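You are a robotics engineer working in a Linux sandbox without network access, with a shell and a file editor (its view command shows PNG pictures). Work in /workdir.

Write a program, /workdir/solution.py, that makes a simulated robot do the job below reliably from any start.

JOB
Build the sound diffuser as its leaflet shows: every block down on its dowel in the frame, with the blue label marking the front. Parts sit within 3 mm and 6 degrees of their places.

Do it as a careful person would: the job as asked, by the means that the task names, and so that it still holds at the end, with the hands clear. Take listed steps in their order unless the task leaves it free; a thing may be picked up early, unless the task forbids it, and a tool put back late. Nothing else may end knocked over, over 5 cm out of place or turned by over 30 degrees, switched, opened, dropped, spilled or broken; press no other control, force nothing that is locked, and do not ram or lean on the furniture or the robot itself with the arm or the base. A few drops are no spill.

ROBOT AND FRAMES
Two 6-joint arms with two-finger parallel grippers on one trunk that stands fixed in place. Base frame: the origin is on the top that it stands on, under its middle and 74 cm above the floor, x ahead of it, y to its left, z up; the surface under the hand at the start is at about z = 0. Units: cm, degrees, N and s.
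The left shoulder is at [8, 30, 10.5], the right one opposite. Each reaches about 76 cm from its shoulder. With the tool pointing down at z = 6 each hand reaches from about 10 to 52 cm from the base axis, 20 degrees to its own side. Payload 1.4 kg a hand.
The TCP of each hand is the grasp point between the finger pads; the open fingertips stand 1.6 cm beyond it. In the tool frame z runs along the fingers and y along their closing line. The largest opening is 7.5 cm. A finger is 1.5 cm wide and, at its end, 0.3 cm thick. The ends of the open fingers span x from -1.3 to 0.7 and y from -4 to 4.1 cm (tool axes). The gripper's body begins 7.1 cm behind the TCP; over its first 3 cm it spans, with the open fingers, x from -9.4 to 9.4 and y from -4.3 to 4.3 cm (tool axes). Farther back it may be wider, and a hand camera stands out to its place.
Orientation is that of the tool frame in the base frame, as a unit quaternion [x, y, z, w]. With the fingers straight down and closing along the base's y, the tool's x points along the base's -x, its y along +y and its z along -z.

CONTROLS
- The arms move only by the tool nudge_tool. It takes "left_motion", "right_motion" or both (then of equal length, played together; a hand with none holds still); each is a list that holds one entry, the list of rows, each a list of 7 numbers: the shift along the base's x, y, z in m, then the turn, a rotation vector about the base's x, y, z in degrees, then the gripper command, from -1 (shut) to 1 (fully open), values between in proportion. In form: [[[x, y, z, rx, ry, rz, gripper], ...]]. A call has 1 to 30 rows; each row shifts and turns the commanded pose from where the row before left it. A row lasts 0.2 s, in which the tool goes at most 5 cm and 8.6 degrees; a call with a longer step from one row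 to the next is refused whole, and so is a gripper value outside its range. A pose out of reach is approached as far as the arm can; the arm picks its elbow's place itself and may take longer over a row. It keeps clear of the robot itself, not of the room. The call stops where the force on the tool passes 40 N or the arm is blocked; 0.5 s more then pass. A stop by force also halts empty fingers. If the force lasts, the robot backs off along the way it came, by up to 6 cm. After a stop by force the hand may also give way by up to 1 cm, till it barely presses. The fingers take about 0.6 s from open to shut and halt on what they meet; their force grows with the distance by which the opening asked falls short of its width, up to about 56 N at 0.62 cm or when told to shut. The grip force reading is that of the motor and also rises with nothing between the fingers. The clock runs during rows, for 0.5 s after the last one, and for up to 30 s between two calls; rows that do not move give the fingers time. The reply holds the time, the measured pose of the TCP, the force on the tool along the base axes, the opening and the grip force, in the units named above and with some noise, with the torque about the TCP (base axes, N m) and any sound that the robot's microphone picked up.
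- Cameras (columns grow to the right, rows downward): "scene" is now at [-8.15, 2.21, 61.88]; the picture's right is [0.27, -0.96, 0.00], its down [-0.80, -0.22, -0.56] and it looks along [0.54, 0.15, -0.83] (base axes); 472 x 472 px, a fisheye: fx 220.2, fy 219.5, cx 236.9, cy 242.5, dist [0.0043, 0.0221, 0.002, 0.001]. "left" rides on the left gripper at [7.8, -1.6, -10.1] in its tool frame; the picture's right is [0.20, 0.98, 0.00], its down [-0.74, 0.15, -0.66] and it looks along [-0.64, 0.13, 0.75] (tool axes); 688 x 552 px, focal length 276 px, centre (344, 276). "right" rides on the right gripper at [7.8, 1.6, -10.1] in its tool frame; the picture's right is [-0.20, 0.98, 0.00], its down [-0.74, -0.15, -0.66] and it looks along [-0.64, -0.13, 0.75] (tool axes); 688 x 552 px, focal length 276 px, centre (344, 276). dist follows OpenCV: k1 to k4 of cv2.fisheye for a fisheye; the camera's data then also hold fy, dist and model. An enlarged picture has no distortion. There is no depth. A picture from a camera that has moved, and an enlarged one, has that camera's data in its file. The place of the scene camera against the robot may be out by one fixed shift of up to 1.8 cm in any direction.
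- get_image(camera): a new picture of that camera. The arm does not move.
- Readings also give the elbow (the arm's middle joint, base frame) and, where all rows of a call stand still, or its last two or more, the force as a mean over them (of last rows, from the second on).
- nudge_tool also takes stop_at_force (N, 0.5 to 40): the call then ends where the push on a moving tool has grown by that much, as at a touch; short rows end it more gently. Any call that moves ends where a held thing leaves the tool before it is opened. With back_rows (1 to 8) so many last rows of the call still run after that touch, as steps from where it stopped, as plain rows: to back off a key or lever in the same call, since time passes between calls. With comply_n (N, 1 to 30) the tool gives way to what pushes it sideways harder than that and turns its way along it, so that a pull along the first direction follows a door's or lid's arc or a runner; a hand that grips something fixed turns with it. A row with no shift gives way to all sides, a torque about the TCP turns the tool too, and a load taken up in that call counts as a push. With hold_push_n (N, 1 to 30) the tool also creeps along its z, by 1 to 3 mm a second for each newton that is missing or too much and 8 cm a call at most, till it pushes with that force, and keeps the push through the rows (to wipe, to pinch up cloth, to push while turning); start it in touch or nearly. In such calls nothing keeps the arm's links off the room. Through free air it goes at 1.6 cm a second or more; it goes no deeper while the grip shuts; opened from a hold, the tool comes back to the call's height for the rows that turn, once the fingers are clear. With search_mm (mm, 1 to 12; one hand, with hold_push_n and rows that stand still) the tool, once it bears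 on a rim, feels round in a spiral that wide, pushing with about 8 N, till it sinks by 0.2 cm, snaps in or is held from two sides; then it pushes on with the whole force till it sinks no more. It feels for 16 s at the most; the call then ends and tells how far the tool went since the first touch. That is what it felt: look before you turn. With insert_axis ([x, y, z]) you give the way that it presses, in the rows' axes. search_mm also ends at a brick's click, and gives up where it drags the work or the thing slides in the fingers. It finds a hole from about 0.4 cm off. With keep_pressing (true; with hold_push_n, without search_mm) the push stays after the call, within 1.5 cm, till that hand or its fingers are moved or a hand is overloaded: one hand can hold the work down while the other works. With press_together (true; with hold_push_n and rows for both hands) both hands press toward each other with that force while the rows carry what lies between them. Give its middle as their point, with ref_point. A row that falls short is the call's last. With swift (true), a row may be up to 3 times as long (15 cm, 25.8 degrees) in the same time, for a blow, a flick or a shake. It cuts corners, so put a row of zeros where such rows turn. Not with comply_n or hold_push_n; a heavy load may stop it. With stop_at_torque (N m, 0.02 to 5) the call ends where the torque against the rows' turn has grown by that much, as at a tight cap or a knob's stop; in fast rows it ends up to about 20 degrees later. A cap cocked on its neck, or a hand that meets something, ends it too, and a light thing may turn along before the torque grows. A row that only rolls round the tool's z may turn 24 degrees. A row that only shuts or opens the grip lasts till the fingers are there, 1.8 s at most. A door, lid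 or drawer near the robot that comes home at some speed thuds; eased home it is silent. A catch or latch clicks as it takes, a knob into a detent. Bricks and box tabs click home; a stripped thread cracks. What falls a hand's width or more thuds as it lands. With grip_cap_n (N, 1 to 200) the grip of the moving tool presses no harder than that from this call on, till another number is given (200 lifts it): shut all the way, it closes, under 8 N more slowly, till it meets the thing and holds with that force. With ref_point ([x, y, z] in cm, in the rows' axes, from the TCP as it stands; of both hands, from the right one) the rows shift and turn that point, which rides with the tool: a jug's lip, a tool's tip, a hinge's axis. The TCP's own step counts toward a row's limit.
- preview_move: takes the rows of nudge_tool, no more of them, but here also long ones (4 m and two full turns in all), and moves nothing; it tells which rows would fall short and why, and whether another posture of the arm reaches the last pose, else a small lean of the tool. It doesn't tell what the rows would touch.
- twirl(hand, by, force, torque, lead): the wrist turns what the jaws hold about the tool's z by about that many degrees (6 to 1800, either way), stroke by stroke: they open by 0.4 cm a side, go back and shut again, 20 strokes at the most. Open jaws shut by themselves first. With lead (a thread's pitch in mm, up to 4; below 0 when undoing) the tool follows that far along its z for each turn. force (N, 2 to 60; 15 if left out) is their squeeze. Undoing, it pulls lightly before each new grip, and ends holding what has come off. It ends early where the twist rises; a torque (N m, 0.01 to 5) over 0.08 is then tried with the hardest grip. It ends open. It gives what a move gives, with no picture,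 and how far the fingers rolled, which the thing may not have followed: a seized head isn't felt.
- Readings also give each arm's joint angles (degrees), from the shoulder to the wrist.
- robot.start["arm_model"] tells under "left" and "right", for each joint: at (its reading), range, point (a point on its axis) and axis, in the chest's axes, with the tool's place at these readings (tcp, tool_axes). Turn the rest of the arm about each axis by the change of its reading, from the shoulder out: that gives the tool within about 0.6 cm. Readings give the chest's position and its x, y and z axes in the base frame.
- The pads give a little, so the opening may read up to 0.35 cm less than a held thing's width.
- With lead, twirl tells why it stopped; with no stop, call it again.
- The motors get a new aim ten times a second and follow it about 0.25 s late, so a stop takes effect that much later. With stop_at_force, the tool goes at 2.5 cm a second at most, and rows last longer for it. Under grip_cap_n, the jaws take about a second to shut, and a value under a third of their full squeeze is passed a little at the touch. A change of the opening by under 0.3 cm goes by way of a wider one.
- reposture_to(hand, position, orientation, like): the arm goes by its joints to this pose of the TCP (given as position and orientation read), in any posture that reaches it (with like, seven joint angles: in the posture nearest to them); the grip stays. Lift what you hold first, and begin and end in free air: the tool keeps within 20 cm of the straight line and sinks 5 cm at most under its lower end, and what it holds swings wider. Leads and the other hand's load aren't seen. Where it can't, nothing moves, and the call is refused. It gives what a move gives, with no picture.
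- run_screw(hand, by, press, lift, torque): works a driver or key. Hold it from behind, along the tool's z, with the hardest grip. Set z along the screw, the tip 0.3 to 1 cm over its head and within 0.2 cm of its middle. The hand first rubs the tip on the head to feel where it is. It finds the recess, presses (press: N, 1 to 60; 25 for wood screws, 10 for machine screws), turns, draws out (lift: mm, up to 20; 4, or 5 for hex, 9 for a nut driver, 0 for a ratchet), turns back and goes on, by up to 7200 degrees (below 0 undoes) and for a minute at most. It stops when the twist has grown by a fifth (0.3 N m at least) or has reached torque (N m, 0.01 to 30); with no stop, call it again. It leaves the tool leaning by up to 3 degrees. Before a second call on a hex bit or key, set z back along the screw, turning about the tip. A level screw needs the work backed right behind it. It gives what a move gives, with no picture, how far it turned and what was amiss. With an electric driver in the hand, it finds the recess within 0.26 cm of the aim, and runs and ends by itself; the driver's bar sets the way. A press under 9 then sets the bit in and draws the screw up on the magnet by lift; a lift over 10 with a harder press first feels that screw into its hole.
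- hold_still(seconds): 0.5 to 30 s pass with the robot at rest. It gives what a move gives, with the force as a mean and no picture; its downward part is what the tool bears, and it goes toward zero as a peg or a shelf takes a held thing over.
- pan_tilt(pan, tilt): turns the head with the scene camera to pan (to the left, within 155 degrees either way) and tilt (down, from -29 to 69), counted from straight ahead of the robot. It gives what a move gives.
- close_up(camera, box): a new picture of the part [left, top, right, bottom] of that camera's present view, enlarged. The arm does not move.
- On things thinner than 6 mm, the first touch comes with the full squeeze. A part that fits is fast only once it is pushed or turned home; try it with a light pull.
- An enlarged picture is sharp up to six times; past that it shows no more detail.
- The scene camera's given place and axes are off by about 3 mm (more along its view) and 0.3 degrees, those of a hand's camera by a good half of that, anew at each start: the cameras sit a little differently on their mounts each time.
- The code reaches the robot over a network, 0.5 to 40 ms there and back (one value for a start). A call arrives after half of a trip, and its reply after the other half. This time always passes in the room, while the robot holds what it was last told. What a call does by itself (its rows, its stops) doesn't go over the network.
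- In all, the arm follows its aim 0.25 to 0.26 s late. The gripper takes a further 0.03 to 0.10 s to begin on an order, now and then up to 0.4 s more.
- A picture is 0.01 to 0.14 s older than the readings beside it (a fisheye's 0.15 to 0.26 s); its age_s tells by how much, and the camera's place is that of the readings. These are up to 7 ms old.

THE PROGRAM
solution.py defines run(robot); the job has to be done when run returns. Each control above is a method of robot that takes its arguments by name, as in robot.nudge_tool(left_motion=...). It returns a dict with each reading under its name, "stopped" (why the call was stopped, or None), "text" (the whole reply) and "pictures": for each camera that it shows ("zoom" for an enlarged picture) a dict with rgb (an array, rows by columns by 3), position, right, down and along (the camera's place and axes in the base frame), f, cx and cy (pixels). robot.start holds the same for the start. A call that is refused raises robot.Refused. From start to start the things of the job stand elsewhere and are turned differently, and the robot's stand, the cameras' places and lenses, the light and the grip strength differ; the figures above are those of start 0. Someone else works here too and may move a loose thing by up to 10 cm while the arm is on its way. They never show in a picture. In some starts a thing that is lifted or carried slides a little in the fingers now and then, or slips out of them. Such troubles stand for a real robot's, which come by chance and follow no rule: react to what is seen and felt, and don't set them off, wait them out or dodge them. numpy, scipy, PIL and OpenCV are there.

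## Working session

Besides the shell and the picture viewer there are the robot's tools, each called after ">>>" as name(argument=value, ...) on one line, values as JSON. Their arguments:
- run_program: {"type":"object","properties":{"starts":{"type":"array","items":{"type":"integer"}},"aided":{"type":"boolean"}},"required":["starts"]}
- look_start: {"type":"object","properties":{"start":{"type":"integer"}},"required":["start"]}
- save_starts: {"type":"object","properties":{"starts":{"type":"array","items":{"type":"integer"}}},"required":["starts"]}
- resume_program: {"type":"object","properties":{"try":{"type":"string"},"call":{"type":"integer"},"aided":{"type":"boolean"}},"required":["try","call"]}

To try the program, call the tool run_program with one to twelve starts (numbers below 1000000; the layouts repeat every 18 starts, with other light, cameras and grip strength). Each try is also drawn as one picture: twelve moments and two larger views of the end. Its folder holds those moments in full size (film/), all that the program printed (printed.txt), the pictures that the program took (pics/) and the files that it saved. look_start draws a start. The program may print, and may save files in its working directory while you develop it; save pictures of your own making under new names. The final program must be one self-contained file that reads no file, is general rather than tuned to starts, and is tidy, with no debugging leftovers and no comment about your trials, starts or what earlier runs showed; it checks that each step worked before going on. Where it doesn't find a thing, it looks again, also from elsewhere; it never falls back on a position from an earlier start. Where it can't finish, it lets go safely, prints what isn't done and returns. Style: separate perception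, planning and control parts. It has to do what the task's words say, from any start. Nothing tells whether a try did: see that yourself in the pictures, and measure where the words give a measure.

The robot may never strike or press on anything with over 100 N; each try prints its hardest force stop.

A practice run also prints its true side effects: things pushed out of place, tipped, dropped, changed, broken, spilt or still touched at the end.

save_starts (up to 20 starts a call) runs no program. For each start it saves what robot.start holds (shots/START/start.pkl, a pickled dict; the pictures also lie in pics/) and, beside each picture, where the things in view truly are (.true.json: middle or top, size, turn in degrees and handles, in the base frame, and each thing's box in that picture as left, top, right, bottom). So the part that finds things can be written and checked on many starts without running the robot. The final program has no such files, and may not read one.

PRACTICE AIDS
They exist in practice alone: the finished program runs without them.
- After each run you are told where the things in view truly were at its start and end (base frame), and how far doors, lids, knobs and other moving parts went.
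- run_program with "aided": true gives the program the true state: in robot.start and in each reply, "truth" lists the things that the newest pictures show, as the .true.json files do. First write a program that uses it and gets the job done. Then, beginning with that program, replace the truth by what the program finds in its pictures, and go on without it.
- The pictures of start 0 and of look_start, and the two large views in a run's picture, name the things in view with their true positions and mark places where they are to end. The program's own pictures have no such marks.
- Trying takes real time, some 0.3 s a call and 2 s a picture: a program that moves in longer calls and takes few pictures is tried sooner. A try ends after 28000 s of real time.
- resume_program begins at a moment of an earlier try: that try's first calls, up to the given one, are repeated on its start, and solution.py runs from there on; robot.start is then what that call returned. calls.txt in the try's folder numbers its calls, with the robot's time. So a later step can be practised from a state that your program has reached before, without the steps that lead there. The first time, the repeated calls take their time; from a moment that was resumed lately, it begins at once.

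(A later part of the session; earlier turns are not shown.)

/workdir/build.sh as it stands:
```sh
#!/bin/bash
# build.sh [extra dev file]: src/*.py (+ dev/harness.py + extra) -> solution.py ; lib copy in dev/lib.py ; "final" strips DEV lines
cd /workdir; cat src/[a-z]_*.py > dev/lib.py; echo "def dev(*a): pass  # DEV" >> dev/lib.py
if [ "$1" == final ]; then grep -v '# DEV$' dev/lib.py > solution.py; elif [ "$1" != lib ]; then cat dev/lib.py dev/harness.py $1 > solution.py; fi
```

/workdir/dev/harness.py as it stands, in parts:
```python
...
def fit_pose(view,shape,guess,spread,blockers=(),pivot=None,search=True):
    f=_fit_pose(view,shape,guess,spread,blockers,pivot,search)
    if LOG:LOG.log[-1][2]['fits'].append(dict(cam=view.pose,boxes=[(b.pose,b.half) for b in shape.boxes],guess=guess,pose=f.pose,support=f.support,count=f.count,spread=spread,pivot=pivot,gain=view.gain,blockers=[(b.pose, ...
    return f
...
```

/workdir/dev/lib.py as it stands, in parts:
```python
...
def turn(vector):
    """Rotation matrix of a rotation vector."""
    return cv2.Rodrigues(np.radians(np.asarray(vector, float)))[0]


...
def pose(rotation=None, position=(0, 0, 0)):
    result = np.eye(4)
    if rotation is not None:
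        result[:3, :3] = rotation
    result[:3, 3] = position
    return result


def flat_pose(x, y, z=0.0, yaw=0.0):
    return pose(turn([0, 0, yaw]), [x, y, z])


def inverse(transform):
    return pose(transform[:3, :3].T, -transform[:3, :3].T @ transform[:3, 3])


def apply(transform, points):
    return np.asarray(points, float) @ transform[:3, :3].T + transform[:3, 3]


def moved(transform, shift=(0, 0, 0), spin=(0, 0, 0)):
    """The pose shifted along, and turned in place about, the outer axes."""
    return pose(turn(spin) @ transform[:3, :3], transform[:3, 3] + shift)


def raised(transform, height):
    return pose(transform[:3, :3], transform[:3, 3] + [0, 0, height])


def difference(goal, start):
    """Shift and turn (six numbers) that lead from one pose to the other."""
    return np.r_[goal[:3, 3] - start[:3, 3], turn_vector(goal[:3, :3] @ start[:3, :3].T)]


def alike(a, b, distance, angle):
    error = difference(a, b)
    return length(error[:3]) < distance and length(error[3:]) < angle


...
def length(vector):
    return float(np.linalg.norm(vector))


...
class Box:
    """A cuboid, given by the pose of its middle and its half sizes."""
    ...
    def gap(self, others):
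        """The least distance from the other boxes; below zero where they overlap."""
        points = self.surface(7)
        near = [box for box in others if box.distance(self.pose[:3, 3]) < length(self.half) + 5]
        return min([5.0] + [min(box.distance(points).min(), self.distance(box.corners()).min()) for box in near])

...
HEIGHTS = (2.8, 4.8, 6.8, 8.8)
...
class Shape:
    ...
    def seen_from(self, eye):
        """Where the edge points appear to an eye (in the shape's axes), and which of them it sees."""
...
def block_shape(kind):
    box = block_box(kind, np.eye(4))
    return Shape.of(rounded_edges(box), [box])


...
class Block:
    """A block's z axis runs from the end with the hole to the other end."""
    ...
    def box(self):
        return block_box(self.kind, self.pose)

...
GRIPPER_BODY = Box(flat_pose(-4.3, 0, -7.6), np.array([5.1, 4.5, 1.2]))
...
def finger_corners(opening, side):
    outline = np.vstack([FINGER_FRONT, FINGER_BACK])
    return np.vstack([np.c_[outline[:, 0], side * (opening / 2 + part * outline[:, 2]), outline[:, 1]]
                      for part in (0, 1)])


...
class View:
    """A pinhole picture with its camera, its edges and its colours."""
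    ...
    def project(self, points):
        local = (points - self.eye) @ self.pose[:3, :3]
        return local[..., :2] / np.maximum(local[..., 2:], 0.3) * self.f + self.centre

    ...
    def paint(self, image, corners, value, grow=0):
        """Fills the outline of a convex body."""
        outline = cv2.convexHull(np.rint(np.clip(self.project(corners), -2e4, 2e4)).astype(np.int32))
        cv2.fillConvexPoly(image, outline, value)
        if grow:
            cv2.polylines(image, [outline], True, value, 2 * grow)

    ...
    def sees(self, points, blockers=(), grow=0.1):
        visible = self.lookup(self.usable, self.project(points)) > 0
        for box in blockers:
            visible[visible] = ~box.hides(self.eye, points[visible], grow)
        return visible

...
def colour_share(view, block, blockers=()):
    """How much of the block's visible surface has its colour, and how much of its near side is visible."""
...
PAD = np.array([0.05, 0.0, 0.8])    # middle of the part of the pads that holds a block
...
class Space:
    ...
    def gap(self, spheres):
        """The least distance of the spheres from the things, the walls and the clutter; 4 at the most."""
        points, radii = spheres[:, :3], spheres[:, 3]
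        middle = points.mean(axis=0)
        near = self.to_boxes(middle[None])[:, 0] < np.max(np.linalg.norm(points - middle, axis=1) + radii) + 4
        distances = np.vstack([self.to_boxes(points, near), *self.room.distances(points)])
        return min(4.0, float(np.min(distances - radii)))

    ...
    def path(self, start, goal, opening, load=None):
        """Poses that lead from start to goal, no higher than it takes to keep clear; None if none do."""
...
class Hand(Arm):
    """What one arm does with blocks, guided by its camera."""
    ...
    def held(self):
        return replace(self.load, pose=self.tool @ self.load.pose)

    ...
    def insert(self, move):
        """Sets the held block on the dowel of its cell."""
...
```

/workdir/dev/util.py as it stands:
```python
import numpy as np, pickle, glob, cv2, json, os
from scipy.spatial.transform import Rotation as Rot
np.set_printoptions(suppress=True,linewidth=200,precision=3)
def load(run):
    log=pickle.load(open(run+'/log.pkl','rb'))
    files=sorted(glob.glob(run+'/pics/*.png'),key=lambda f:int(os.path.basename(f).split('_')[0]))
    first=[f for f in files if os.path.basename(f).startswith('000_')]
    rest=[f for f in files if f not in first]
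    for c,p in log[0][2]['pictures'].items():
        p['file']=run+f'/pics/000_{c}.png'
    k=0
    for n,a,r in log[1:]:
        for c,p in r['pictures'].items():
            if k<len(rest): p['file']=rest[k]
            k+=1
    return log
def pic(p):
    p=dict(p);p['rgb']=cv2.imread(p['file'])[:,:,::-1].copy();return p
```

View /workdir/v/a.png

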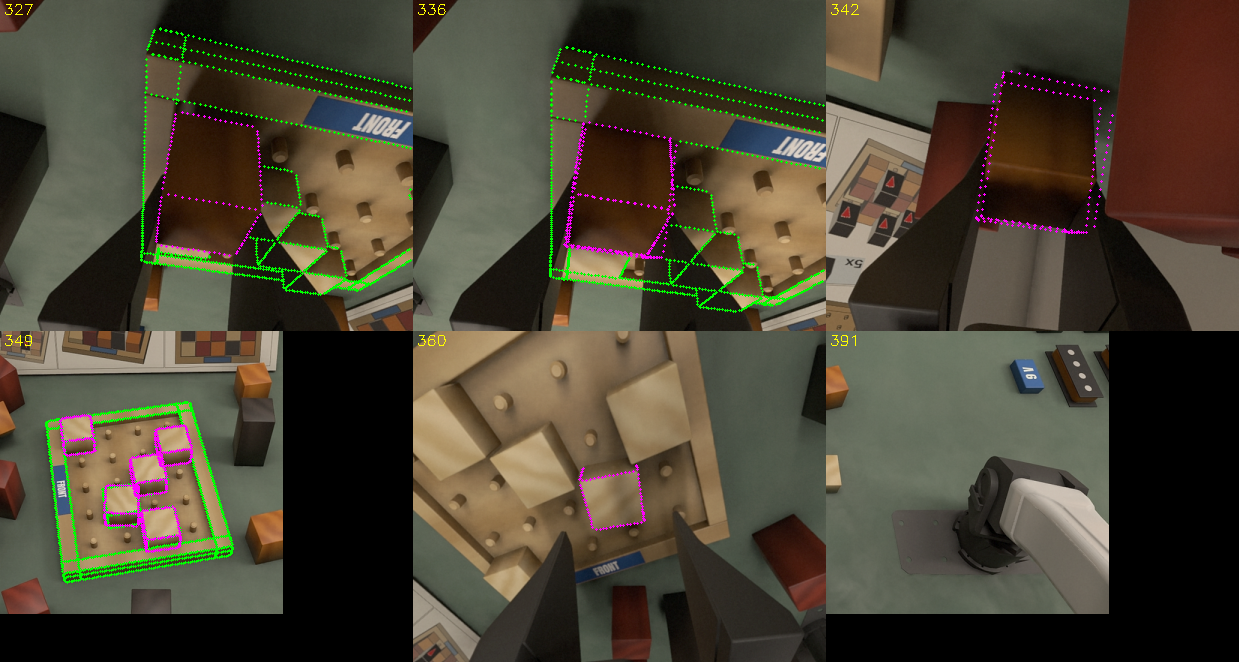

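```bash
cd /workdir; cat dev/show.py; python3 dev/show.py runs/015_start35 3 0.7 -n 771 775 779 336 342 327; grep -h SLID runs/01[345]*/dev.txt | wc -l; for r in runs/01[345]*; do grep -H 'held.*\] .*\]' $r/dev.txt | awk '$3<0.7' | cut -c6-150 | head -4; done | head -50
```

```text
# show.py run cols scale [-n] call... : pictures of these calls with the fits drawn
import sys;sys.path.insert(0,'dev')
from util import *
from lib import *
run,cols,sc=sys.argv[1],int(sys.argv[2]),float(sys.argv[3]);log=load(run);ims=[];plain='-n' in sys.argv
for i in map(int,[a for a in sys.argv[4:] if a!='-n']):
    while not log[i][2]['pictures']:i-=1
    r=log[i][2];p=pic(list(r['pictures'].values())[0]);im=cv2.resize(p['rgb'][:,:,::-1],None,fx=sc,fy=sc,interpolation=cv2.INTER_CUBIC if sc>1 else cv2.INTER_AREA)
    im=(255*(im/255)**.8).astype(np.uint8)
    for f in ([] if plain else r['fits']):
        v=View(p,f['cam'],np.ones(3));B=[Box(f['pose']@a,b) for a,b in f['boxes']]
        X=Shape.of(sum([rounded_edges(b) for b in B],[]),B).points;ok=v.sees(X,B,-.01)&v.sees(X,[Box(*b) for b in f['blockers']])
        for u in v.project(X[ok]):cv2.circle(im,tuple(((u+.5)*sc-.5).round().astype(int)),1,(0,255,0) if len(B)>1 else (255,0,255),-1)
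    cv2.putText(im,str(i),(3,14),0,.5,(0,255,255));ims.append(im)
H=max(i.shape[0] for i in ims);W=max(i.shape[1] for i in ims);o=np.zeros(((len(ims)+cols-1)//cols*H,cols*W,3),np.uint8)
for k,i in enumerate(ims):o[k//cols*H:k//cols*H+i.shape[0],k%cols*W:k%cols*W+i.shape[1]]=i
cv2.imwrite('v/a.png',o)
46
013_start18/dev.txt:228   held 0.0 [ 0.  0.  0. -0.  0. -0.] 0.0 [ 0.  0.  0. -0.  0. -0.]
013_start18/dev.txt:240   held 0.0 [-0.  0.  0. -0.  0.  0.] 0.0 [-0.  0.  0. -0.  0.  0.]
013_start18/dev.txt:639   held 0.47 [ 0.06  0.05 -0.05  0.17  0.54 -0.34] 1.0 [ 0.04 -0.18 -0.03 -0.2   0.66 -0.83]
014_start13/dev.txt:471   held 0.68 [-0.14  0.06  0.15 -0.   -0.08  0.26] 0.98 [-0.35  0.05 -0.32  0.14 -0.71  0.2 ]
014_start13/dev.txt:942   held 0.68 [ 0.05 -0.02 -0.04  0.09  0.01  0.22] 0.85 [ 0.06 -0.01 -0.05  0.2   1.3   0.53]
014_start20/dev.txt:86   held 0.66 [-0.01  0.   -0.02 -0.09 -0.34  0.2 ] 0.71 [-0.05  0.01  0.01 -0.19 -0.85  0.09]
014_start20/dev.txt:101   held 0.65 [-0.02 -0.11  0.01  0.06 -0.23 -0.17] 0.92 [ 0.05 -0.16 -0.13  0.53  1.7  -0.5 ]
014_start20/dev.txt:210   held 0.62 [ 0.15  0.04 -0.16 -0.04 -0.17  0.2 ] 0.98 [-0.15  0.08  0.15  0.14 -2.7   0.02]
014_start20/dev.txt:234   held 0.26 [ 0.1  -0.07 -0.02 -0.02 -0.04 -0.02] 0.78 [-0.31 -0.1   0.02  0.02  0.08 -0.16]
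014_start21/dev.txt:162   held 0.67 [ 0.02 -0.01 -0.01 -0.11  0.09  0.49] 0.98 [ 0.02 -0.16 -0.01  0.04  0.19  0.66]
014_start21/dev.txt:917   held 0.64 [ 0.   -0.   -0.01  0.   -0.06 -0.05] 0.64 [-0.01 -0.    0.   -0.04 -0.55 -0.01]
014_start21/dev.txt:975   held 0.58 [-0.01 -0.    0.02 -0.01  0.12 -0.03] 0.8 [ 0.3   0.01 -0.64 -0.25 16.01  0.2 ]
014_start29/dev.txt:492   held 0.63 [-0.02  0.    0.   -0.26 -0.06  0.1 ] 0.65 [-0.03  0.02  0.01 -0.62 -0.3  -0.02]
014_start29/dev.txt:573   held 0.58 [ 0.03  0.04  0.01 -0.24  0.01  0.21] 0.99 [ 0.27  0.05 -0.18 -0.92  6.52  1.33]
014_start29/dev.txt:588   held 0.33 [ 0.11 -0.02 -0.13  0.05  0.08 -0.14] 0.58 [-0.34 -0.03 -0.28  0.29 -2.29 -0.06]
014_start29/dev.txt:592   held 0.46 [ 0.1  -0.02 -0.16 -0.04  0.13 -0.43] 0.56 [ 0.05 -0.   -0.28  0.13  0.17 -0.11]
015_start10/dev.txt:698   held 0.36 [-0.01 -0.06  0.02  0.57 -0.04 -1.18] 0.99 [ 1.09 -0.08 -0.6   0.58  7.6  -1.48]
015_start12/dev.txt:736   held 0.49 [-0.05  0.04 -0.06  0.03 -0.18 -0.1 ] 0.9 [-0.07  0.15 -0.03  0.16 -0.3   0.13]
015_start12/dev.txt:760   held 0.64 [ 0.05 -0.01 -0.05  0.08  0.39 -0.25] 0.97 [ 0.04  0.15 -0.02  0.27  0.55 -0.08]
015_start12/dev.txt:1203   held 0.56 [-0.    0.16 -0.06 -0.01 -0.14  0.08] 0.93 [-0.03  0.18 -0.02  0.04  0.    0.49]
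015_start12/dev.txt:1228   held 0.53 [ 0.06 -0.02  0.01  0.14  0.02 -0.31] 1.0 [ 0.05  0.17  0.02  0.03  0.09 -0.3 ]
015_start15/dev.txt:156   held 0.33 [-0.02  0.1   0.04 -0.01 -0.27  0.08] 0.9 [ 0.06  0.1   0.36 -0.21 -2.81  0.08]
015_start15/dev.txt:662   held 0.48 [ 0.02 -0.02 -0.02  0.11  0.07 -0.05] 0.9 [ 0.    0.06  0.3  -1.03 -0.37  0.  ]
015_start15/dev.txt:861   held 0.67 [-0.04  0.05 -0.18  0.19  0.   -0.2 ] 1.0 [ 0.3   0.03  0.31  0.42  0.33 -0.08]
015_start16/dev.txt:167   held 0.44 [-0.06 -0.03 -0.01 -0.03 -0.    0.06] 0.74 [ 0.21 -0.09  0.06 -0.15  1.68 -0.02]
015_start16/dev.txt:256   held 0.6 [ 0.03 -0.1   0.07  0.2   0.08 -0.04] 0.73 [ 0.02 -0.1   0.32  0.37 -3.29 -0.19]
015_start35/dev.txt:75   held 0.69 [ 0.1  -0.08  0.02  0.06 -0.15 -0.06] 0.73 [ 0.11 -0.09 -0.01  0.28 -0.54 -0.05]
015_start35/dev.txt:229   held 0.63 [-0.1   0.02  0.08  0.22 -0.23  0.06] 0.88 [-0.06  0.    0.36  0.36 -2.37  0.43]
015_start35/dev.txt:278   held 0.62 [-0.03  0.02  0.16 -0.01 -0.03  0.  ] 0.76 [-0.06  0.02  0.24  0.03 -2.89 -0.05]
015_start35/dev.txt:336   held 0.66 [-0.03  0.02  0.02 -0.   -0.1   0.04] 0.83 [-0.19 -0.05 -0.77  0.32 27.51 -0.2 ]
015_start4/dev.txt:341   held 0.42 [-0.08  0.12  0.08 -0.2  -0.18  0.08] 0.86 [ 0.04  0.14  0.38 -0.6  -2.43 -0.19]
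015_start4/dev.txt:425   held 0.52 [ 0.1  -0.   -0.08 -0.05  0.75  0.02] 0.96 [ 0.08  0.18  0.   -0.56 -0.34 -0.19]
015_start4/dev.txt:797   held 0.56 [-0.03 -0.03 -0.01  0.54 -0.31 -0.35] 0.91 [ 0.11 -0.04  0.39  0.58 -1.21 -0.09]
015_start4/dev.txt:833   held 0.62 [ 0.03 -0.09  0.2   0.2   0.04 -0.01] 0.82 [ 0.07 -0.1   0.46  0.27 -0.91  0.13]
015_start5/dev.txt:212   held 0.34 [-0.22 -0.06  0.1   0.1  -0.19  0.09] 1.0 [-0.17 -0.04 -0.07  0.17  0.17 -0.18]
015_start5/dev.txt:631   held 0.56 [-0.17 -0.04  0.02  0.1  -0.07 -0.06] 1.0 [-0.15 -0.04 -0.06  0.11  0.09  0.01]
015_start5/dev.txt:716   held 0.44 [ 0.05 -0.04  0.02 -0.15 -0.07 -0.08] 1.0 [ 0.04 -0.04  0.58 -0.18 -3.84  0.19]
015_start5/dev.txt:773   held 0.64 [-0.18 -0.04  0.01 -0.01  0.04 -0.  ] 1.0 [-0.16 -0.04 -0.06 -0.29  0.23  0.15]
015_start7/dev.txt:61   held 0.65 [ 0.06  0.03  0.1  -0.02  0.01  0.06] 0.7 [-1.59  0.    0.31 -0.08 29.02  0.05]
015_start7/dev.txt:92   held 0.69 [-0.09 -0.03  0.04  0.07  0.25 -0.11] 0.88 [ 0.01 -0.1  -0.1   0.28  2.18 -0.43]
015_start7/dev.txt:639   held 0.56 [-0.08 -0.06  0.02 -0.03 -0.05 -0.  ] 0.85 [ 0.07 -0.06  0.37  0.13  1.36  0.01]
015_start8/dev.txt:57   held 0.55 [ 0.03 -0.02 -0.07 -0.01 -0.22  0.03] 0.91 [ 0.13 -0.01  0.37  0.07 -2.85 -0.2 ]
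015_start8/dev.txt:163   held 0.68 [ 0.09 -0.05  0.13  0.06 -0.13 -0.02] 0.88 [ 0.04 -0.04  0.24  0.12 -2.64 -0.05]
015_start8/dev.txt:310   held 0.54 [-0.07 -0.05  0.13  0.12  0.01 -0.  ] 0.95 [ 0.06 -0.05  0.66  0.37 -0.85 -0.2 ]
015_start8/dev.txt:378   held 0.49 [-0.07 -0.06  0.15  0.1  -0.01 -0.14] 0.85 [-0.18 -0.06 -0.1   0.34  0.2  -0.26]
015_start9/dev.txt:576   held 0.33 [-0.03  0.02 -0.05 -0.03 -0.06  0.02] 0.95 [ 0.42  0.02 -0.41 -0.38 10.94  0.26]
015_start9/dev.txt:579   held 0.68 [ 0.19  0.01 -0.14 -0.23  0.25  0.38] 0.97 [ 0.1   0.   -0.17  0.11  5.04  0.31]
015_start9/dev.txt:581   held 0.38 [ 0.09  0.03 -0.02 -0.24  0.1   0.26] 0.92 [ 0.17 -0.02 -0.32  0.2   6.94  0.25]
015_start9/dev.txt:583   held 0.67 [ 0.12  0.04 -0.05 -0.63  0.29  0.78] 0.9 [ 0.    0.04 -0.13 -0.13  5.74  0.2 ]
```

View /workdir/v/a.png

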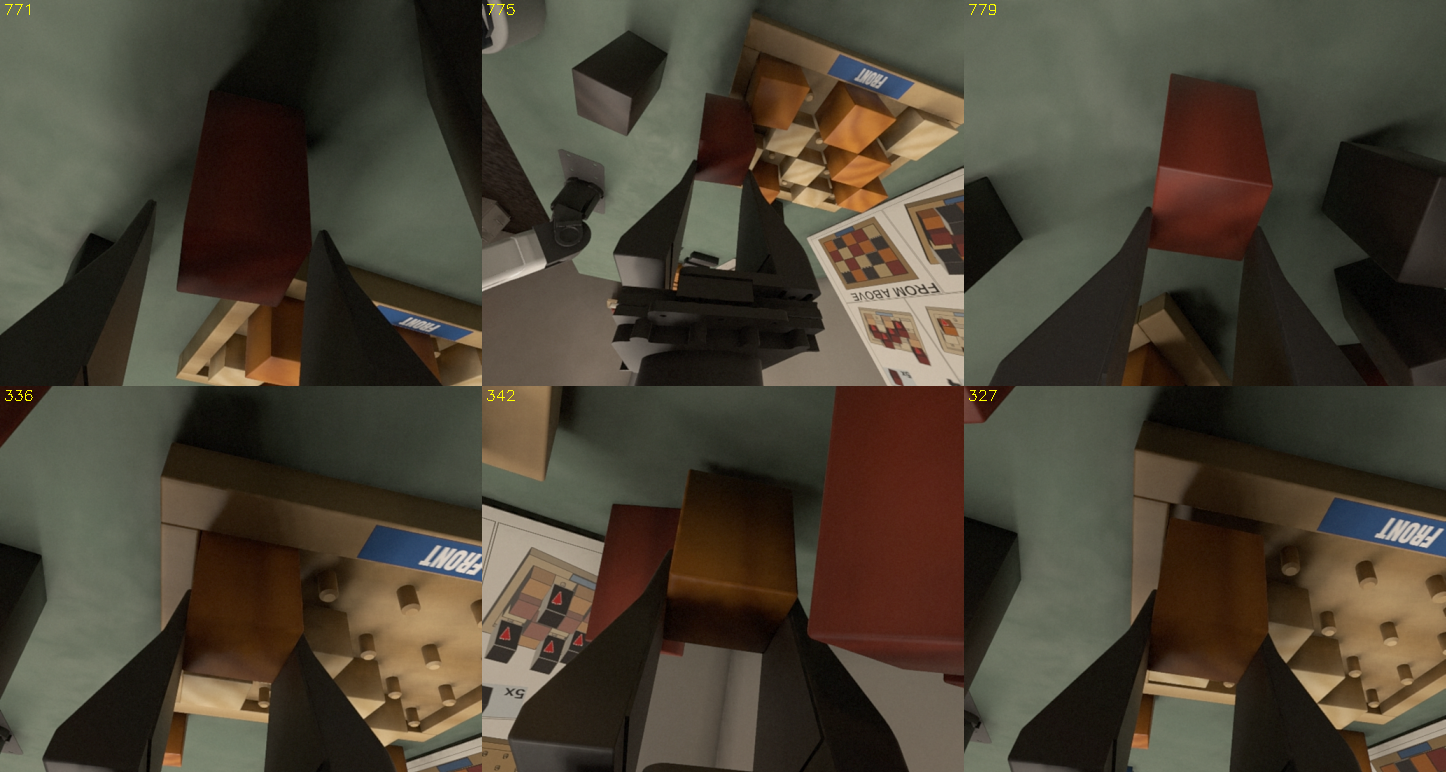

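```bash
cd /workdir; cat dev/util.py; cat > dev/t_held.py <<'E'
import sys,glob,pickle;sys.path.insert(0,'dev')
from t_see import *
def cases(run):
    log=load(run);out=[]
    for i,(n,k,r) in enumerate(log):
        if n=='close_up' and k['camera']!='scene' and r['fits'] and len(r['fits'][0]['boxes'])==1 and r['fits'][0]['pivot'] is not None:
            f=r['fits'][0]
            if f['support']>.55 and alike(f['pose'],f['guess'],.08,.7):
                out.append((run,i,list(r['pictures'].values())[0],f))
    return out
def setup(c):
    run,i,p,f=c
    v=View(pic(p),f['cam'],f['gain']);tool=f['pivot']@inverse(flat_pose(*PAD))
    for corners in (finger_corners(3.66, -1), finger_corners(3.66, 1), GRIPPER_BODY.corners()):
        v.paint(v.usable, apply(tool, corners), 0, grow=round(v.f / 70))
    kind=int(round((f['boxes'][0][1][2]*2-2.8)/2))
    return v,tool,Block(kind,f['pose']),[Box(*b) for b in f['blockers']]
if __name__=='__main__':
    C=sum([cases(r) for r in sorted(glob.glob('runs/01[45]_*'))],[])
    s=np.array([c[3]['support'] for c in C]);print(len(C),np.percentile(s,[0,1,5,10,25,50]))
    rng=np.random.default_rng(0);o=np.argsort(s);ch=list(o[:80])+list(rng.choice(o[80:],120,replace=False))
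    pickle.dump([C[i] for i in ch],open('dev/held.pkl','wb'))
    print([(C[i][0][5:],C[i][1],round(s[i],2)) for i in o[:30]])
E
python3 dev/t_held.py; python3 dev/show.py runs/015_start35 2 1.0 775 779
```

```text
import numpy as np, pickle, glob, cv2, json, os
from scipy.spatial.transform import Rotation as Rot
np.set_printoptions(suppress=True,linewidth=200,precision=3)
def load(run):
    log=pickle.load(open(run+'/log.pkl','rb'))
    files=sorted(glob.glob(run+'/pics/*.png'),key=lambda f:int(os.path.basename(f).split('_')[0]))
    first=[f for f in files if os.path.basename(f).startswith('000_')]
    rest=[f for f in files if f not in first]
    for c,p in log[0][2]['pictures'].items():
        p['file']=run+f'/pics/000_{c}.png'
    k=0
    for n,a,r in log[1:]:
        for c,p in r['pictures'].items():
            if k<len(rest): p['file']=rest[k]
            k+=1
    return log
def pic(p):
    p=dict(p);p['rgb']=cv2.imread(p['file'])[:,:,::-1].copy();return p
1812 [0.58 0.72 0.83 0.86 0.91 0.95]
[('014_start21', 975, np.float64(0.58)), ('014_start29', 573, np.float64(0.58)), ('014_start29', 492, np.float64(0.63)), ('014_start21', 917, np.float64(0.64)), ('015_start12', 760, np.float64(0.64)), ('014_start20', 86, np.float64(0.66)), ('015_start35', 336, np.float64(0.66)), ('014_start21', 162, np.float64(0.67)), ('014_start13', 942, np.float64(0.68)), ('015_start12', 163, np.float64(0.7)), ('015_start10', 1047, np.float64(0.7)), ('015_start35', 94, np.float64(0.7)), ('015_start8', 934, np.float64(0.71)), ('015_start7', 75, np.float64(0.71)), ('015_start35', 327, np.float64(0.71)), ('014_start35', 169, np.float64(0.72)), ('014_start13', 728, np.float64(0.72)), ('014_start13', 97, np.float64(0.72)), ('015_start15', 64, np.float64(0.72)), ('015_start10', 1033, np.float64(0.72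)), ('015_start5', 2698, np.float64(0.72)), ('015_start7', 63, np.float64(0.73)), ('015_start5', 74, np.float64(0.73)), ('015_start12', 1926, np.float64(0.74)), ('014_start29', 473, np.float64(0.74)), ('015_start10', 763, np.float64(0.74)), ('015_start10', 744, np.float64(0.75)), ('015_start35', 170, np.float64(0.76)), ('015_start35', 757, np.float64(0.76)), ('015_start35', 77, np.float64(0.76))]
```

```bash
cd /workdir; cat > /tmp/a.py <<'E'
import sys;sys.path.insert(0,'dev')
from t_held import *
run='runs/015_start35';log=load(run);ims=[]
for i in (775,779,336):
    r=log[i][2];f=dict(r['fits'][0]);f['pose']=f['guess']
    v,tool,b,others=setup((run,i,list(r['pictures'].values())[0],f));pivot=tool@flat_pose(*PAD)
    if i==775:rel=inverse(tool)@b.pose
    if i==779:b.pose=tool@rel
    for angle in (0,15,-15,30,-30,45,-45):
        g=pivot@pose(turn([0,angle,0]))@inverse(pivot)@b.pose
        ft=fit_pose(v,block_shape(b.kind),g,Hand.SLIDE,others,pivot)
        print(i,angle,round(ft.support,2),ft.count,difference(inverse(tool)@ft.pose,inverse(tool)@b.pose),np.round(colour_share(v,Block(b.kind,ft.pose),others),2))
    c=v.project(b.middle).astype(int);h=int(v.f*.3);im=v.rgb[max(0,c[1]-h):c[1]+h,max(0,c[0]-h):c[0]+h,::-1]
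    ims.append(cv2.resize((255*np.clip(im/150,0,1)**.6).astype(np.uint8),(480,480),interpolation=cv2.INTER_CUBIC))
cv2.imwrite('v/a.png',np.hstack(ims))
E
python3 /tmp/a.py
```

```text
775 0 0.57 80 [ 0.12 -0.01  0.29  1.18 14.37 -0.35] [0.77 0.94]
775 15 0.56 80 [ 0.06 -0.    0.44  1.12 15.38 -0.46] [0.77 0.94]
775 -15 0.45 89 [-0.08 -0.01  0.2   1.45 -3.36 -0.3 ] [0.78 0.9 ]
775 30 0.56 78 [ 0.05 -0.    0.48  1.04 15.65 -0.47] [0.78 0.94]
775 -30 0.44 98 [  0.18  -0.02   0.31   1.47 -13.01  -0.13] [0.74 0.92]
775 45 0.44 62 [ 1.83  0.07 -1.34  0.24 50.07 -0.05] [0.49 0.92]
775 -45 0.62 45 [ -0.06   0.05   0.37   0.19 -45.73  -0.54] [0.83 0.92]
779 0 0.64 80 [ 0.18 -0.    0.16  1.33 13.86 -0.44] [0.8  0.93]
779 15 0.64 80 [ 0.18 -0.    0.16  1.33 13.83 -0.44] [0.8  0.93]
779 -15 0.58 99 [ 0.03 -0.03  0.34  1.69 -7.58 -0.16] [0.75 0.92]
779 30 0.62 80 [ 0.07 -0.01  0.45  1.37 15.63 -0.41] [0.81 0.94]
779 -30 0.7 98 [ -1.32   0.02   0.32   0.44 -41.41   0.25] [0.63 0.84]
779 45 0.51 57 [ 0.22  0.01 -0.04  0.79 41.12 -0.26] [0.78 0.92]
779 -45 0.58 33 [ -1.57   0.02   0.31   0.06 -45.43   0.15] [0.62 0.84]
336 0 0.65 43 [ 0.17 -0.09 -0.19  0.6   0.7  -0.01] [0.96 0.79]
336 15 0.83 52 [-0.19 -0.05 -0.77  0.32 27.51 -0.2 ] [0.94 0.88]
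336 -15 0.66 44 [ 0.18 -0.09 -0.19  0.63  0.61 -0.05] [0.96 0.79]
336 30 0.83 52 [-0.19 -0.05 -0.77  0.32 27.52 -0.2 ] [0.94 0.88]
336 -30 0.4 55 [ -0.23  -0.11   0.15   1.08 -22.29   0.22] [0.97 0.81]
336 45 0.84 38 [ 0.08 -0.03 -0.49  0.22 45.57 -0.31] [0.96 0.88]
336 -45 0.61 38 [  0.13  -0.05  -0.12   0.17 -51.75  -0.58] [1.   0.88]
```

View /workdir/v/a.png

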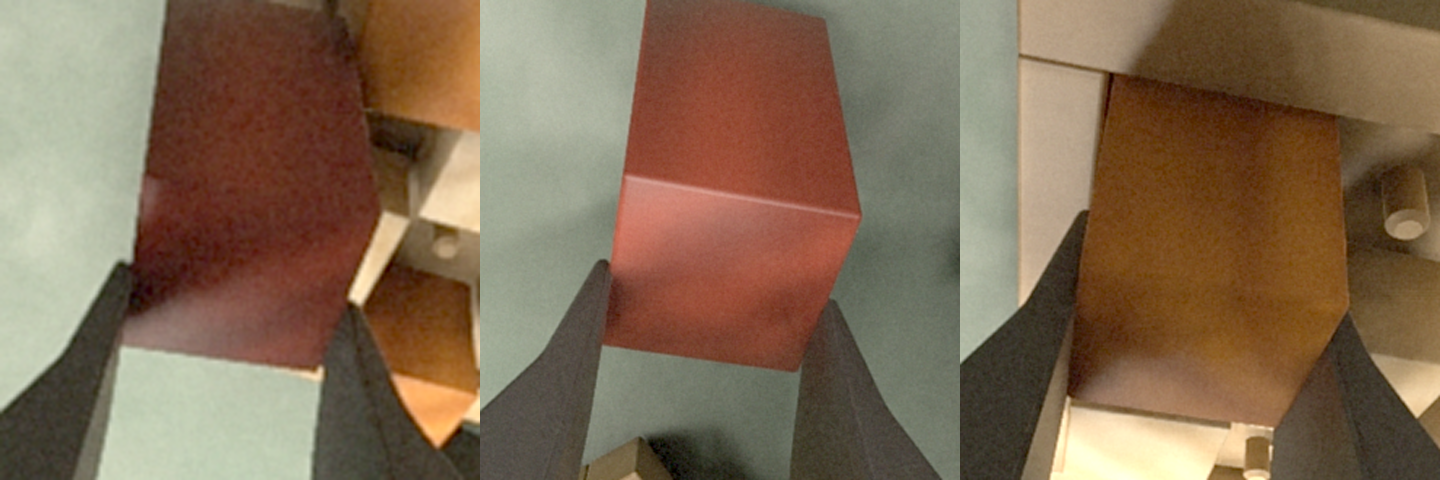

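```bash
cd /workdir; cat > /tmp/a.py <<'E'
import sys;sys.path.insert(0,'dev')
from t_held import *
run='runs/015_start35';log=load(run);ims=[]
for i in (775,779):
    r=log[i][2];f=dict(r['fits'][0]);f['pose']=f['guess']
    v,tool,b,others=setup((run,i,list(r['pictures'].values())[0],f));pivot=tool@flat_pose(*PAD)
    if i==775:rel=inverse(tool)@b.pose
    if i==779:b.pose=tool@rel
    for dx,dz in itertools.product((-1.5,0,1.5),(0,1,2)):
        g=tool@moved(rel,[dx,0,dz])
        ft=fit_pose(v,block_shape(b.kind),g,Hand.SLIDE,others,pivot)
        print(i,dx,dz,round(ft.support,2),ft.count,difference(inverse(tool)@ft.pose,inverse(tool)@b.pose),np.round(colour_share(v,Block(b.kind,ft.pose),others),2))
for i in range(770,776):print(log[i][0],log[i][2].get('left_opening'),log[i][2].get('left_wrist_force'))
E
python3 /tmp/a.py; grep -h SLID runs/01[345]*/dev.txt | awk '{$1="";print}' | cut -c1-80 | column -c 180
```

```text
775 -1.5 0 0.45 77 [-0.28  0.    0.38  0.98  9.63 -0.52] [0.79 0.94]
775 -1.5 1 0.59 78 [ 0.01 -0.01  0.57  0.96 16.14 -0.44] [0.78 0.94]
775 -1.5 2 0.38 73 [-2.13 -0.05  1.28  0.77 -5.41 -0.38] [0.65 0.96]
775 0 0 0.57 80 [ 0.12 -0.01  0.29  1.18 14.37 -0.35] [0.77 0.94]
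775 0 1 0.51 87 [ 0.15 -0.03  0.93  1.34  6.39 -0.31] [0.78 0.92]
775 0 2 0.77 93 [ 0.3  -0.06  2.21  1.41 -6.61 -0.6 ] [0.86 0.96]
775 1.5 0 0.67 102 [  0.93  -0.04   1.13   1.59 -14.47  -0.47] [0.78 0.91]
775 1.5 1 0.45 97 [ 1.02 -0.04  1.34  1.62 -3.68 -0.33] [0.69 0.91]
775 1.5 2 0.76 93 [ 0.31 -0.06  2.19  1.44 -6.88 -0.48] [0.86 0.96]
779 -1.5 0 0.49 61 [-3.09 -0.05  0.36  0.65 -6.15 -0.57] [0.56 0.96]
779 -1.5 1 0.6 62 [ -2.24  -0.02  -0.34   1.07 -21.75  -0.69] [0.52 0.86]
779 -1.5 2 0.42 86 [-1.54 -0.07  2.05  1.32 10.29 -0.42] [0.78 1.  ]
779 0 0 0.64 80 [ 0.18 -0.    0.16  1.33 13.86 -0.44] [0.8  0.93]
779 0 1 0.52 89 [ 0.26 -0.02  0.41  1.61  7.56 -0.18] [0.78 0.92]
779 0 2 1.0 132 [ 0.32 -0.09  2.19  1.8  -6.85 -0.26] [0.98 1.  ]
779 1.5 0 0.44 106 [ 2.05  0.    0.13  1.4   2.92 -0.6 ] [0.63 0.96]
779 1.5 1 0.77 104 [ 0.39 -0.08  2.15  1.66 -4.88 -0.3 ] [0.96 1.  ]
779 1.5 2 1.0 132 [ 0.32 -0.09  2.19  1.8  -6.85 -0.26] [0.98 1.  ]
nudge_tool 5.97 [1.2, -1.3, 0.7]
close_up None None
nudge_tool 3.67 [-0.8, 0.6, 1.9]
nudge_tool 3.67 [1.0, -0.3, -2.8]
nudge_tool 3.63 [-6.4, 2.7, -1.5]
get_image None Nonebash: column: command not found
```

```bash
cd /workdir; cat dev/ed.py; cat >> src/d_see.py <<'E'


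# ---- the block between the fingers ---------------------------------------------------

GRIP_ERROR = np.array([0.1, 0.08, 0.1, 0.3, 0.3, 0.4])      # in the tool's axes
SLIDE = np.array([0.6, 0.1, 0.6, 0.7, 8, 0.7])


def find_held_block(view, block, pads, blockers, search):
    """The fit of a held block, and whether it has slid. The farther a slide, the clearer it has to show."""
    def merit(fit):
        change = difference(fit.pose @ inverse(block.pose) @ pads, pads)
        return fit.support - 0.04 * length(change[:3]) - 0.012 * length(change[3:])

    shape = block_shape(block.kind)
    unmoved = best = fit_pose(view, shape, block.pose, GRIP_ERROR, blockers, pads, search=False)
    for angle, drop in itertools.product((0, 14, -14, 28, -28), (0, 1, 2, -1)):
        if merit(best) < 0.85 - 0.01 * abs(angle) or (search and not angle and not drop):
            guess = raised(pads @ pose(turn([0, angle, 0])) @ inverse(pads) @ block.pose, -drop)
            best = max(best, fit_pose(view, shape, guess, SLIDE, blockers, pads), key=merit)
    slid = merit(best) > max(unmoved.support + 0.08, 0.45) and not alike(best.pose, unmoved.pose, 0.12, 1.5)
    return best if slid else unmoved, slid
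E
./build.sh lib; cat > dev/t_held2.py <<'E'
import sys;sys.path.insert(0,'dev')
from t_held import *
from multiprocessing import Pool
cv2.setNumThreads(1)
C=pickle.load(open('dev/held.pkl','rb'))
def one(k):
    c=C[k];v,tool,b,others=setup(c);pads=tool@flat_pose(*PAD);rng=np.random.default_rng(k);out=[]
    for mode in range(4):
        a,d,x=[(0,0,0),(rng.uniform(-4,4),rng.uniform(.3,.7),0),(rng.uniform(-10,10),rng.uniform(.7,2.3),rng.normal()*.2),(rng.uniform(-25,25),rng.uniform(-.8,.3),rng.normal()*.3)][mode]
        g=pads@pose(turn([0,-a,0]),[x,0,0])@inverse(pads)@raised(b.pose,d)
        t=time.time();f,slid=find_held_block(v,Block(b.kind,g),pads,others,True)
        foot=flat_pose(0,0,-HEIGHTS[b.kind]/2);e=difference(f.pose@foot,b.pose@foot)
        out.append((length(e[:3]),length(e[3:]),f.support,time.time()-t,a,d))
    return out
R=np.array(Pool(2).map(one,range(len(C))))
for m in range(4):
    bad=(R[:,m,0]>.4)|(R[:,m,1]>4)
    print(m,'bad',bad[:80].sum(),bad[80:].sum(),'time',R[:,m,3].mean().round(2))
    for k in np.flatnonzero(bad)[:12]:print('   ',C[k][0][5:],C[k][1],round(C[k][3]['support'],2),R[k,m])
E
OMP_NUM_THREADS=1 OPENBLAS_NUM_THREADS=1 python3 dev/t_held2.py
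```

```text
def sub(name,*pairs):
    import glob
    p=glob.glob(f'/workdir/src/{name}_*.py')[0] if len(name)==1 else name;s=open(p).read()
    for a,b in zip(pairs[::2],pairs[1::2]):
        if isinstance(a,tuple):
            i=s.index(a[0]);j=s.index(a[1],i+1) if a[1] else len(s);s=s[:i]+b+s[j:]
        else:
            assert s.count(a)==1,(s.count(a),a);s=s.replace(a,b)
    open(p,'w').write(s)
0 bad 3 0 time 0.06
    014_start29 573 0.58 [0.64 6.42 0.99 0.05 0.   0.  ]
    014_start29 492 0.63 [0.42 3.72 0.82 0.08 0.   0.  ]
    014_start13 942 0.68 [1.6  2.65 0.87 0.09 0.   0.  ]
1 bad 12 2 time 0.04
    014_start21 975 0.58 [ 2.4  21.05  0.92  0.15  0.35  0.67]
    014_start29 573 0.58 [0.68 6.64 0.99 0.02 0.4  0.31]
    014_start29 492 0.63 [ 0.43  3.9   0.84  0.06 -1.8   0.56]
    014_start13 942 0.68 [ 1.61  2.48  0.87  0.07 -3.14  0.49]
    015_start10 1047 0.7 [ 1.56  0.3   0.95  0.05 -0.6   0.68]
    015_start8 934 0.71 [1.74 0.28 0.96 0.05 3.17 0.64]
    014_start13 728 0.72 [ 1.24  1.28  1.    0.05 -3.65  0.62]
    015_start16 60 0.79 [2.56 2.67 1.   0.06 0.09 0.6 ]
    015_start8 673 0.8 [ 1.39 15.05  0.94  0.05 -3.46  0.5 ]
    014_start13 719 0.81 [ 1.84 19.88  0.93  0.05 -3.17  0.67]
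    015_start16 980 0.81 [ 1.07  6.15  0.87  0.05 -2.85  0.3 ]
    015_start14 97 0.81 [ 1.95  0.26  0.91  0.05 -3.29  0.66]
2 bad 28 7 time 0.08
    014_start21 975 0.58 [ 2.4  21.08  1.    0.06 -4.01  1.38]
    014_start29 573 0.58 [ 0.7   7.53  0.99  0.02 -5.93  1.12]
    014_start29 492 0.63 [ 0.65  6.43  0.75  0.17 -2.17  1.  ]
    014_start21 917 0.64 [1.81 4.11 0.87 0.06 3.92 1.17]
    015_start12 163 0.7 [ 2.25  6.98  1.    0.02 -4.02  1.89]
    015_start10 1047 0.7 [ 1.2   4.58  0.86  0.03 -7.21  2.15]
    015_start8 934 0.71 [ 1.74  0.28  0.96  0.02 -4.82  1.  ]
    015_start7 75 0.71 [2.99 1.64 0.93 0.06 6.28 1.5 ]
    014_start35 169 0.72 [0.41 0.28 0.56 0.27 0.69 2.21]
    014_start13 728 0.72 [ 1.39 17.75  0.92  0.14 -2.1   1.14]
    014_start13 97 0.72 [ 2.4   7.04  0.9   0.06 -9.86  0.99]
    015_start7 63 0.73 [2.55 4.73 0.93 0.12 9.08 1.24]
3 bad 32 14 time 0.1
    014_start21 975 0.58 [ 1.26  7.25  1.    0.1   7.52 -0.04]
    014_start29 573 0.58 [ 0.65  6.47  0.99  0.2  23.5  -0.23]
    014_start29 492 0.63 [  0.44   3.93   0.84   0.16 -19.77  -0.58]
    014_start21 917 0.64 [ 1.35 10.84  0.59  0.25 10.35 -0.39]
    014_start20 86 0.66 [  1.77  25.12   0.91   0.06 -24.07  -0.02]
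    014_start13 942 0.68 [ 0.56  4.77  0.8   0.06 -2.39 -0.13]
    015_start12 163 0.7 [  1.45  23.16   1.     0.06 -20.51  -0.39]
    015_start35 94 0.7 [  1.35  47.02   0.92   0.24 -18.56  -0.29]
    015_start8 934 0.71 [  2.65  20.32   0.84   0.05 -14.03   0.07]
    015_start35 327 0.71 [  2.6   22.33   0.71   0.17 -23.53   0.22]
    014_start13 728 0.72 [ 1.22  1.67  0.73  0.15  4.09 -0.72]
    014_start13 97 0.72 [ 0.74 12.69  0.72  0.18 18.1  -0.42]
```

```bash
cd /workdir; cat > dev/t_held3.py <<'E'
import sys;sys.path.insert(0,'dev')
from t_held import *
C=pickle.load(open('dev/held.pkl','rb'));ims=[]
for arg in sys.argv[1:]:
    i,M=map(int,arg.split(':'));k=[k for k,c in enumerate(C) if c[1]==i][0]
    c=C[k];v,tool,b,others=setup(c);pads=tool@flat_pose(*PAD);rng=np.random.default_rng(k)
    for mode in range(M+1):
        a,d,x=[(0,0,0),(rng.uniform(-4,4),rng.uniform(.3,.7),0),(rng.uniform(-10,10),rng.uniform(.7,2.3),rng.normal()*.2),(rng.uniform(-25,25),rng.uniform(-.8,.3),rng.normal()*.3)][mode]
    g=pads@pose(turn([0,-a,0]),[x,0,0])@inverse(pads)@raised(b.pose,d)
    f,slid=find_held_block(v,Block(b.kind,g),pads,others,True)
    im=(255*(v.rgb[:,:,::-1]/255)**.7).astype(np.uint8).copy()
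    for P,col in((b.pose,(0,255,0)),(f.pose,(255,0,255))):
        X,ok=block_shape(b.kind).seen_from(apply(inverse(P),v.eye));X=apply(P,X[ok]);X=X[v.sees(X,others)]
        for u in v.project(X):cv2.circle(im,tuple(u.round().astype(int)),2,col,-1)
    print(arg,f.support,f.count,c[3]['count'],Block(b.kind,f.pose).box.gap(others),b.box.gap(others),colour_share(v,Block(b.kind,f.pose),others),colour_share(v,b,others))
    ims.append(im[50:500,120:560])
cv2.imwrite('v/a.png',np.vstack([np.hstack(ims[i:i+3]) for i in range(0,len(ims),3)]))
E
python3 dev/t_held3.py 942:0 1047:1 60:1 673:1 980:1 163:2
```

```text
942:0 0.8736842105263158 95 76 -0.07805682616114584 -0.10741160920461845 (0.8919051978609973, 0.9332884092690573) (0.9854509941187485, 0.7946779303917523)
1047:1 0.9473684210526315 19 27 -0.02770957030233645 -0.05600338315378428 (0.854114991391784, 0.7389947764911207) (0.9999999999915559, 0.6485497731858184)
60:1 1.0 30 53 4.803496598631214 2.348186758222681 (0.615957198042021, 0.76136535566299) (0.7641241186611765, 0.887402212022851)
673:1 0.9354838709677419 31 30 -0.943122229423792 -0.16218684757667923 (0.9999999999803487, 0.33496470403882744) (0.8956242763642289, 0.2919313957017202)
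980:1 0.8717948717948718 39 42 -0.34102050304834264 -0.15720287474171724 (0.8450584250846132, 0.6940834195944371) (0.8798181627380647, 0.5740701915102662)
163:2 1.0 32 56 4.156002332154605 2.1503839615229943 (0.4883819549804967, 0.7333314966464118) (0.7851965174720114, 0.8824266957482874)
```

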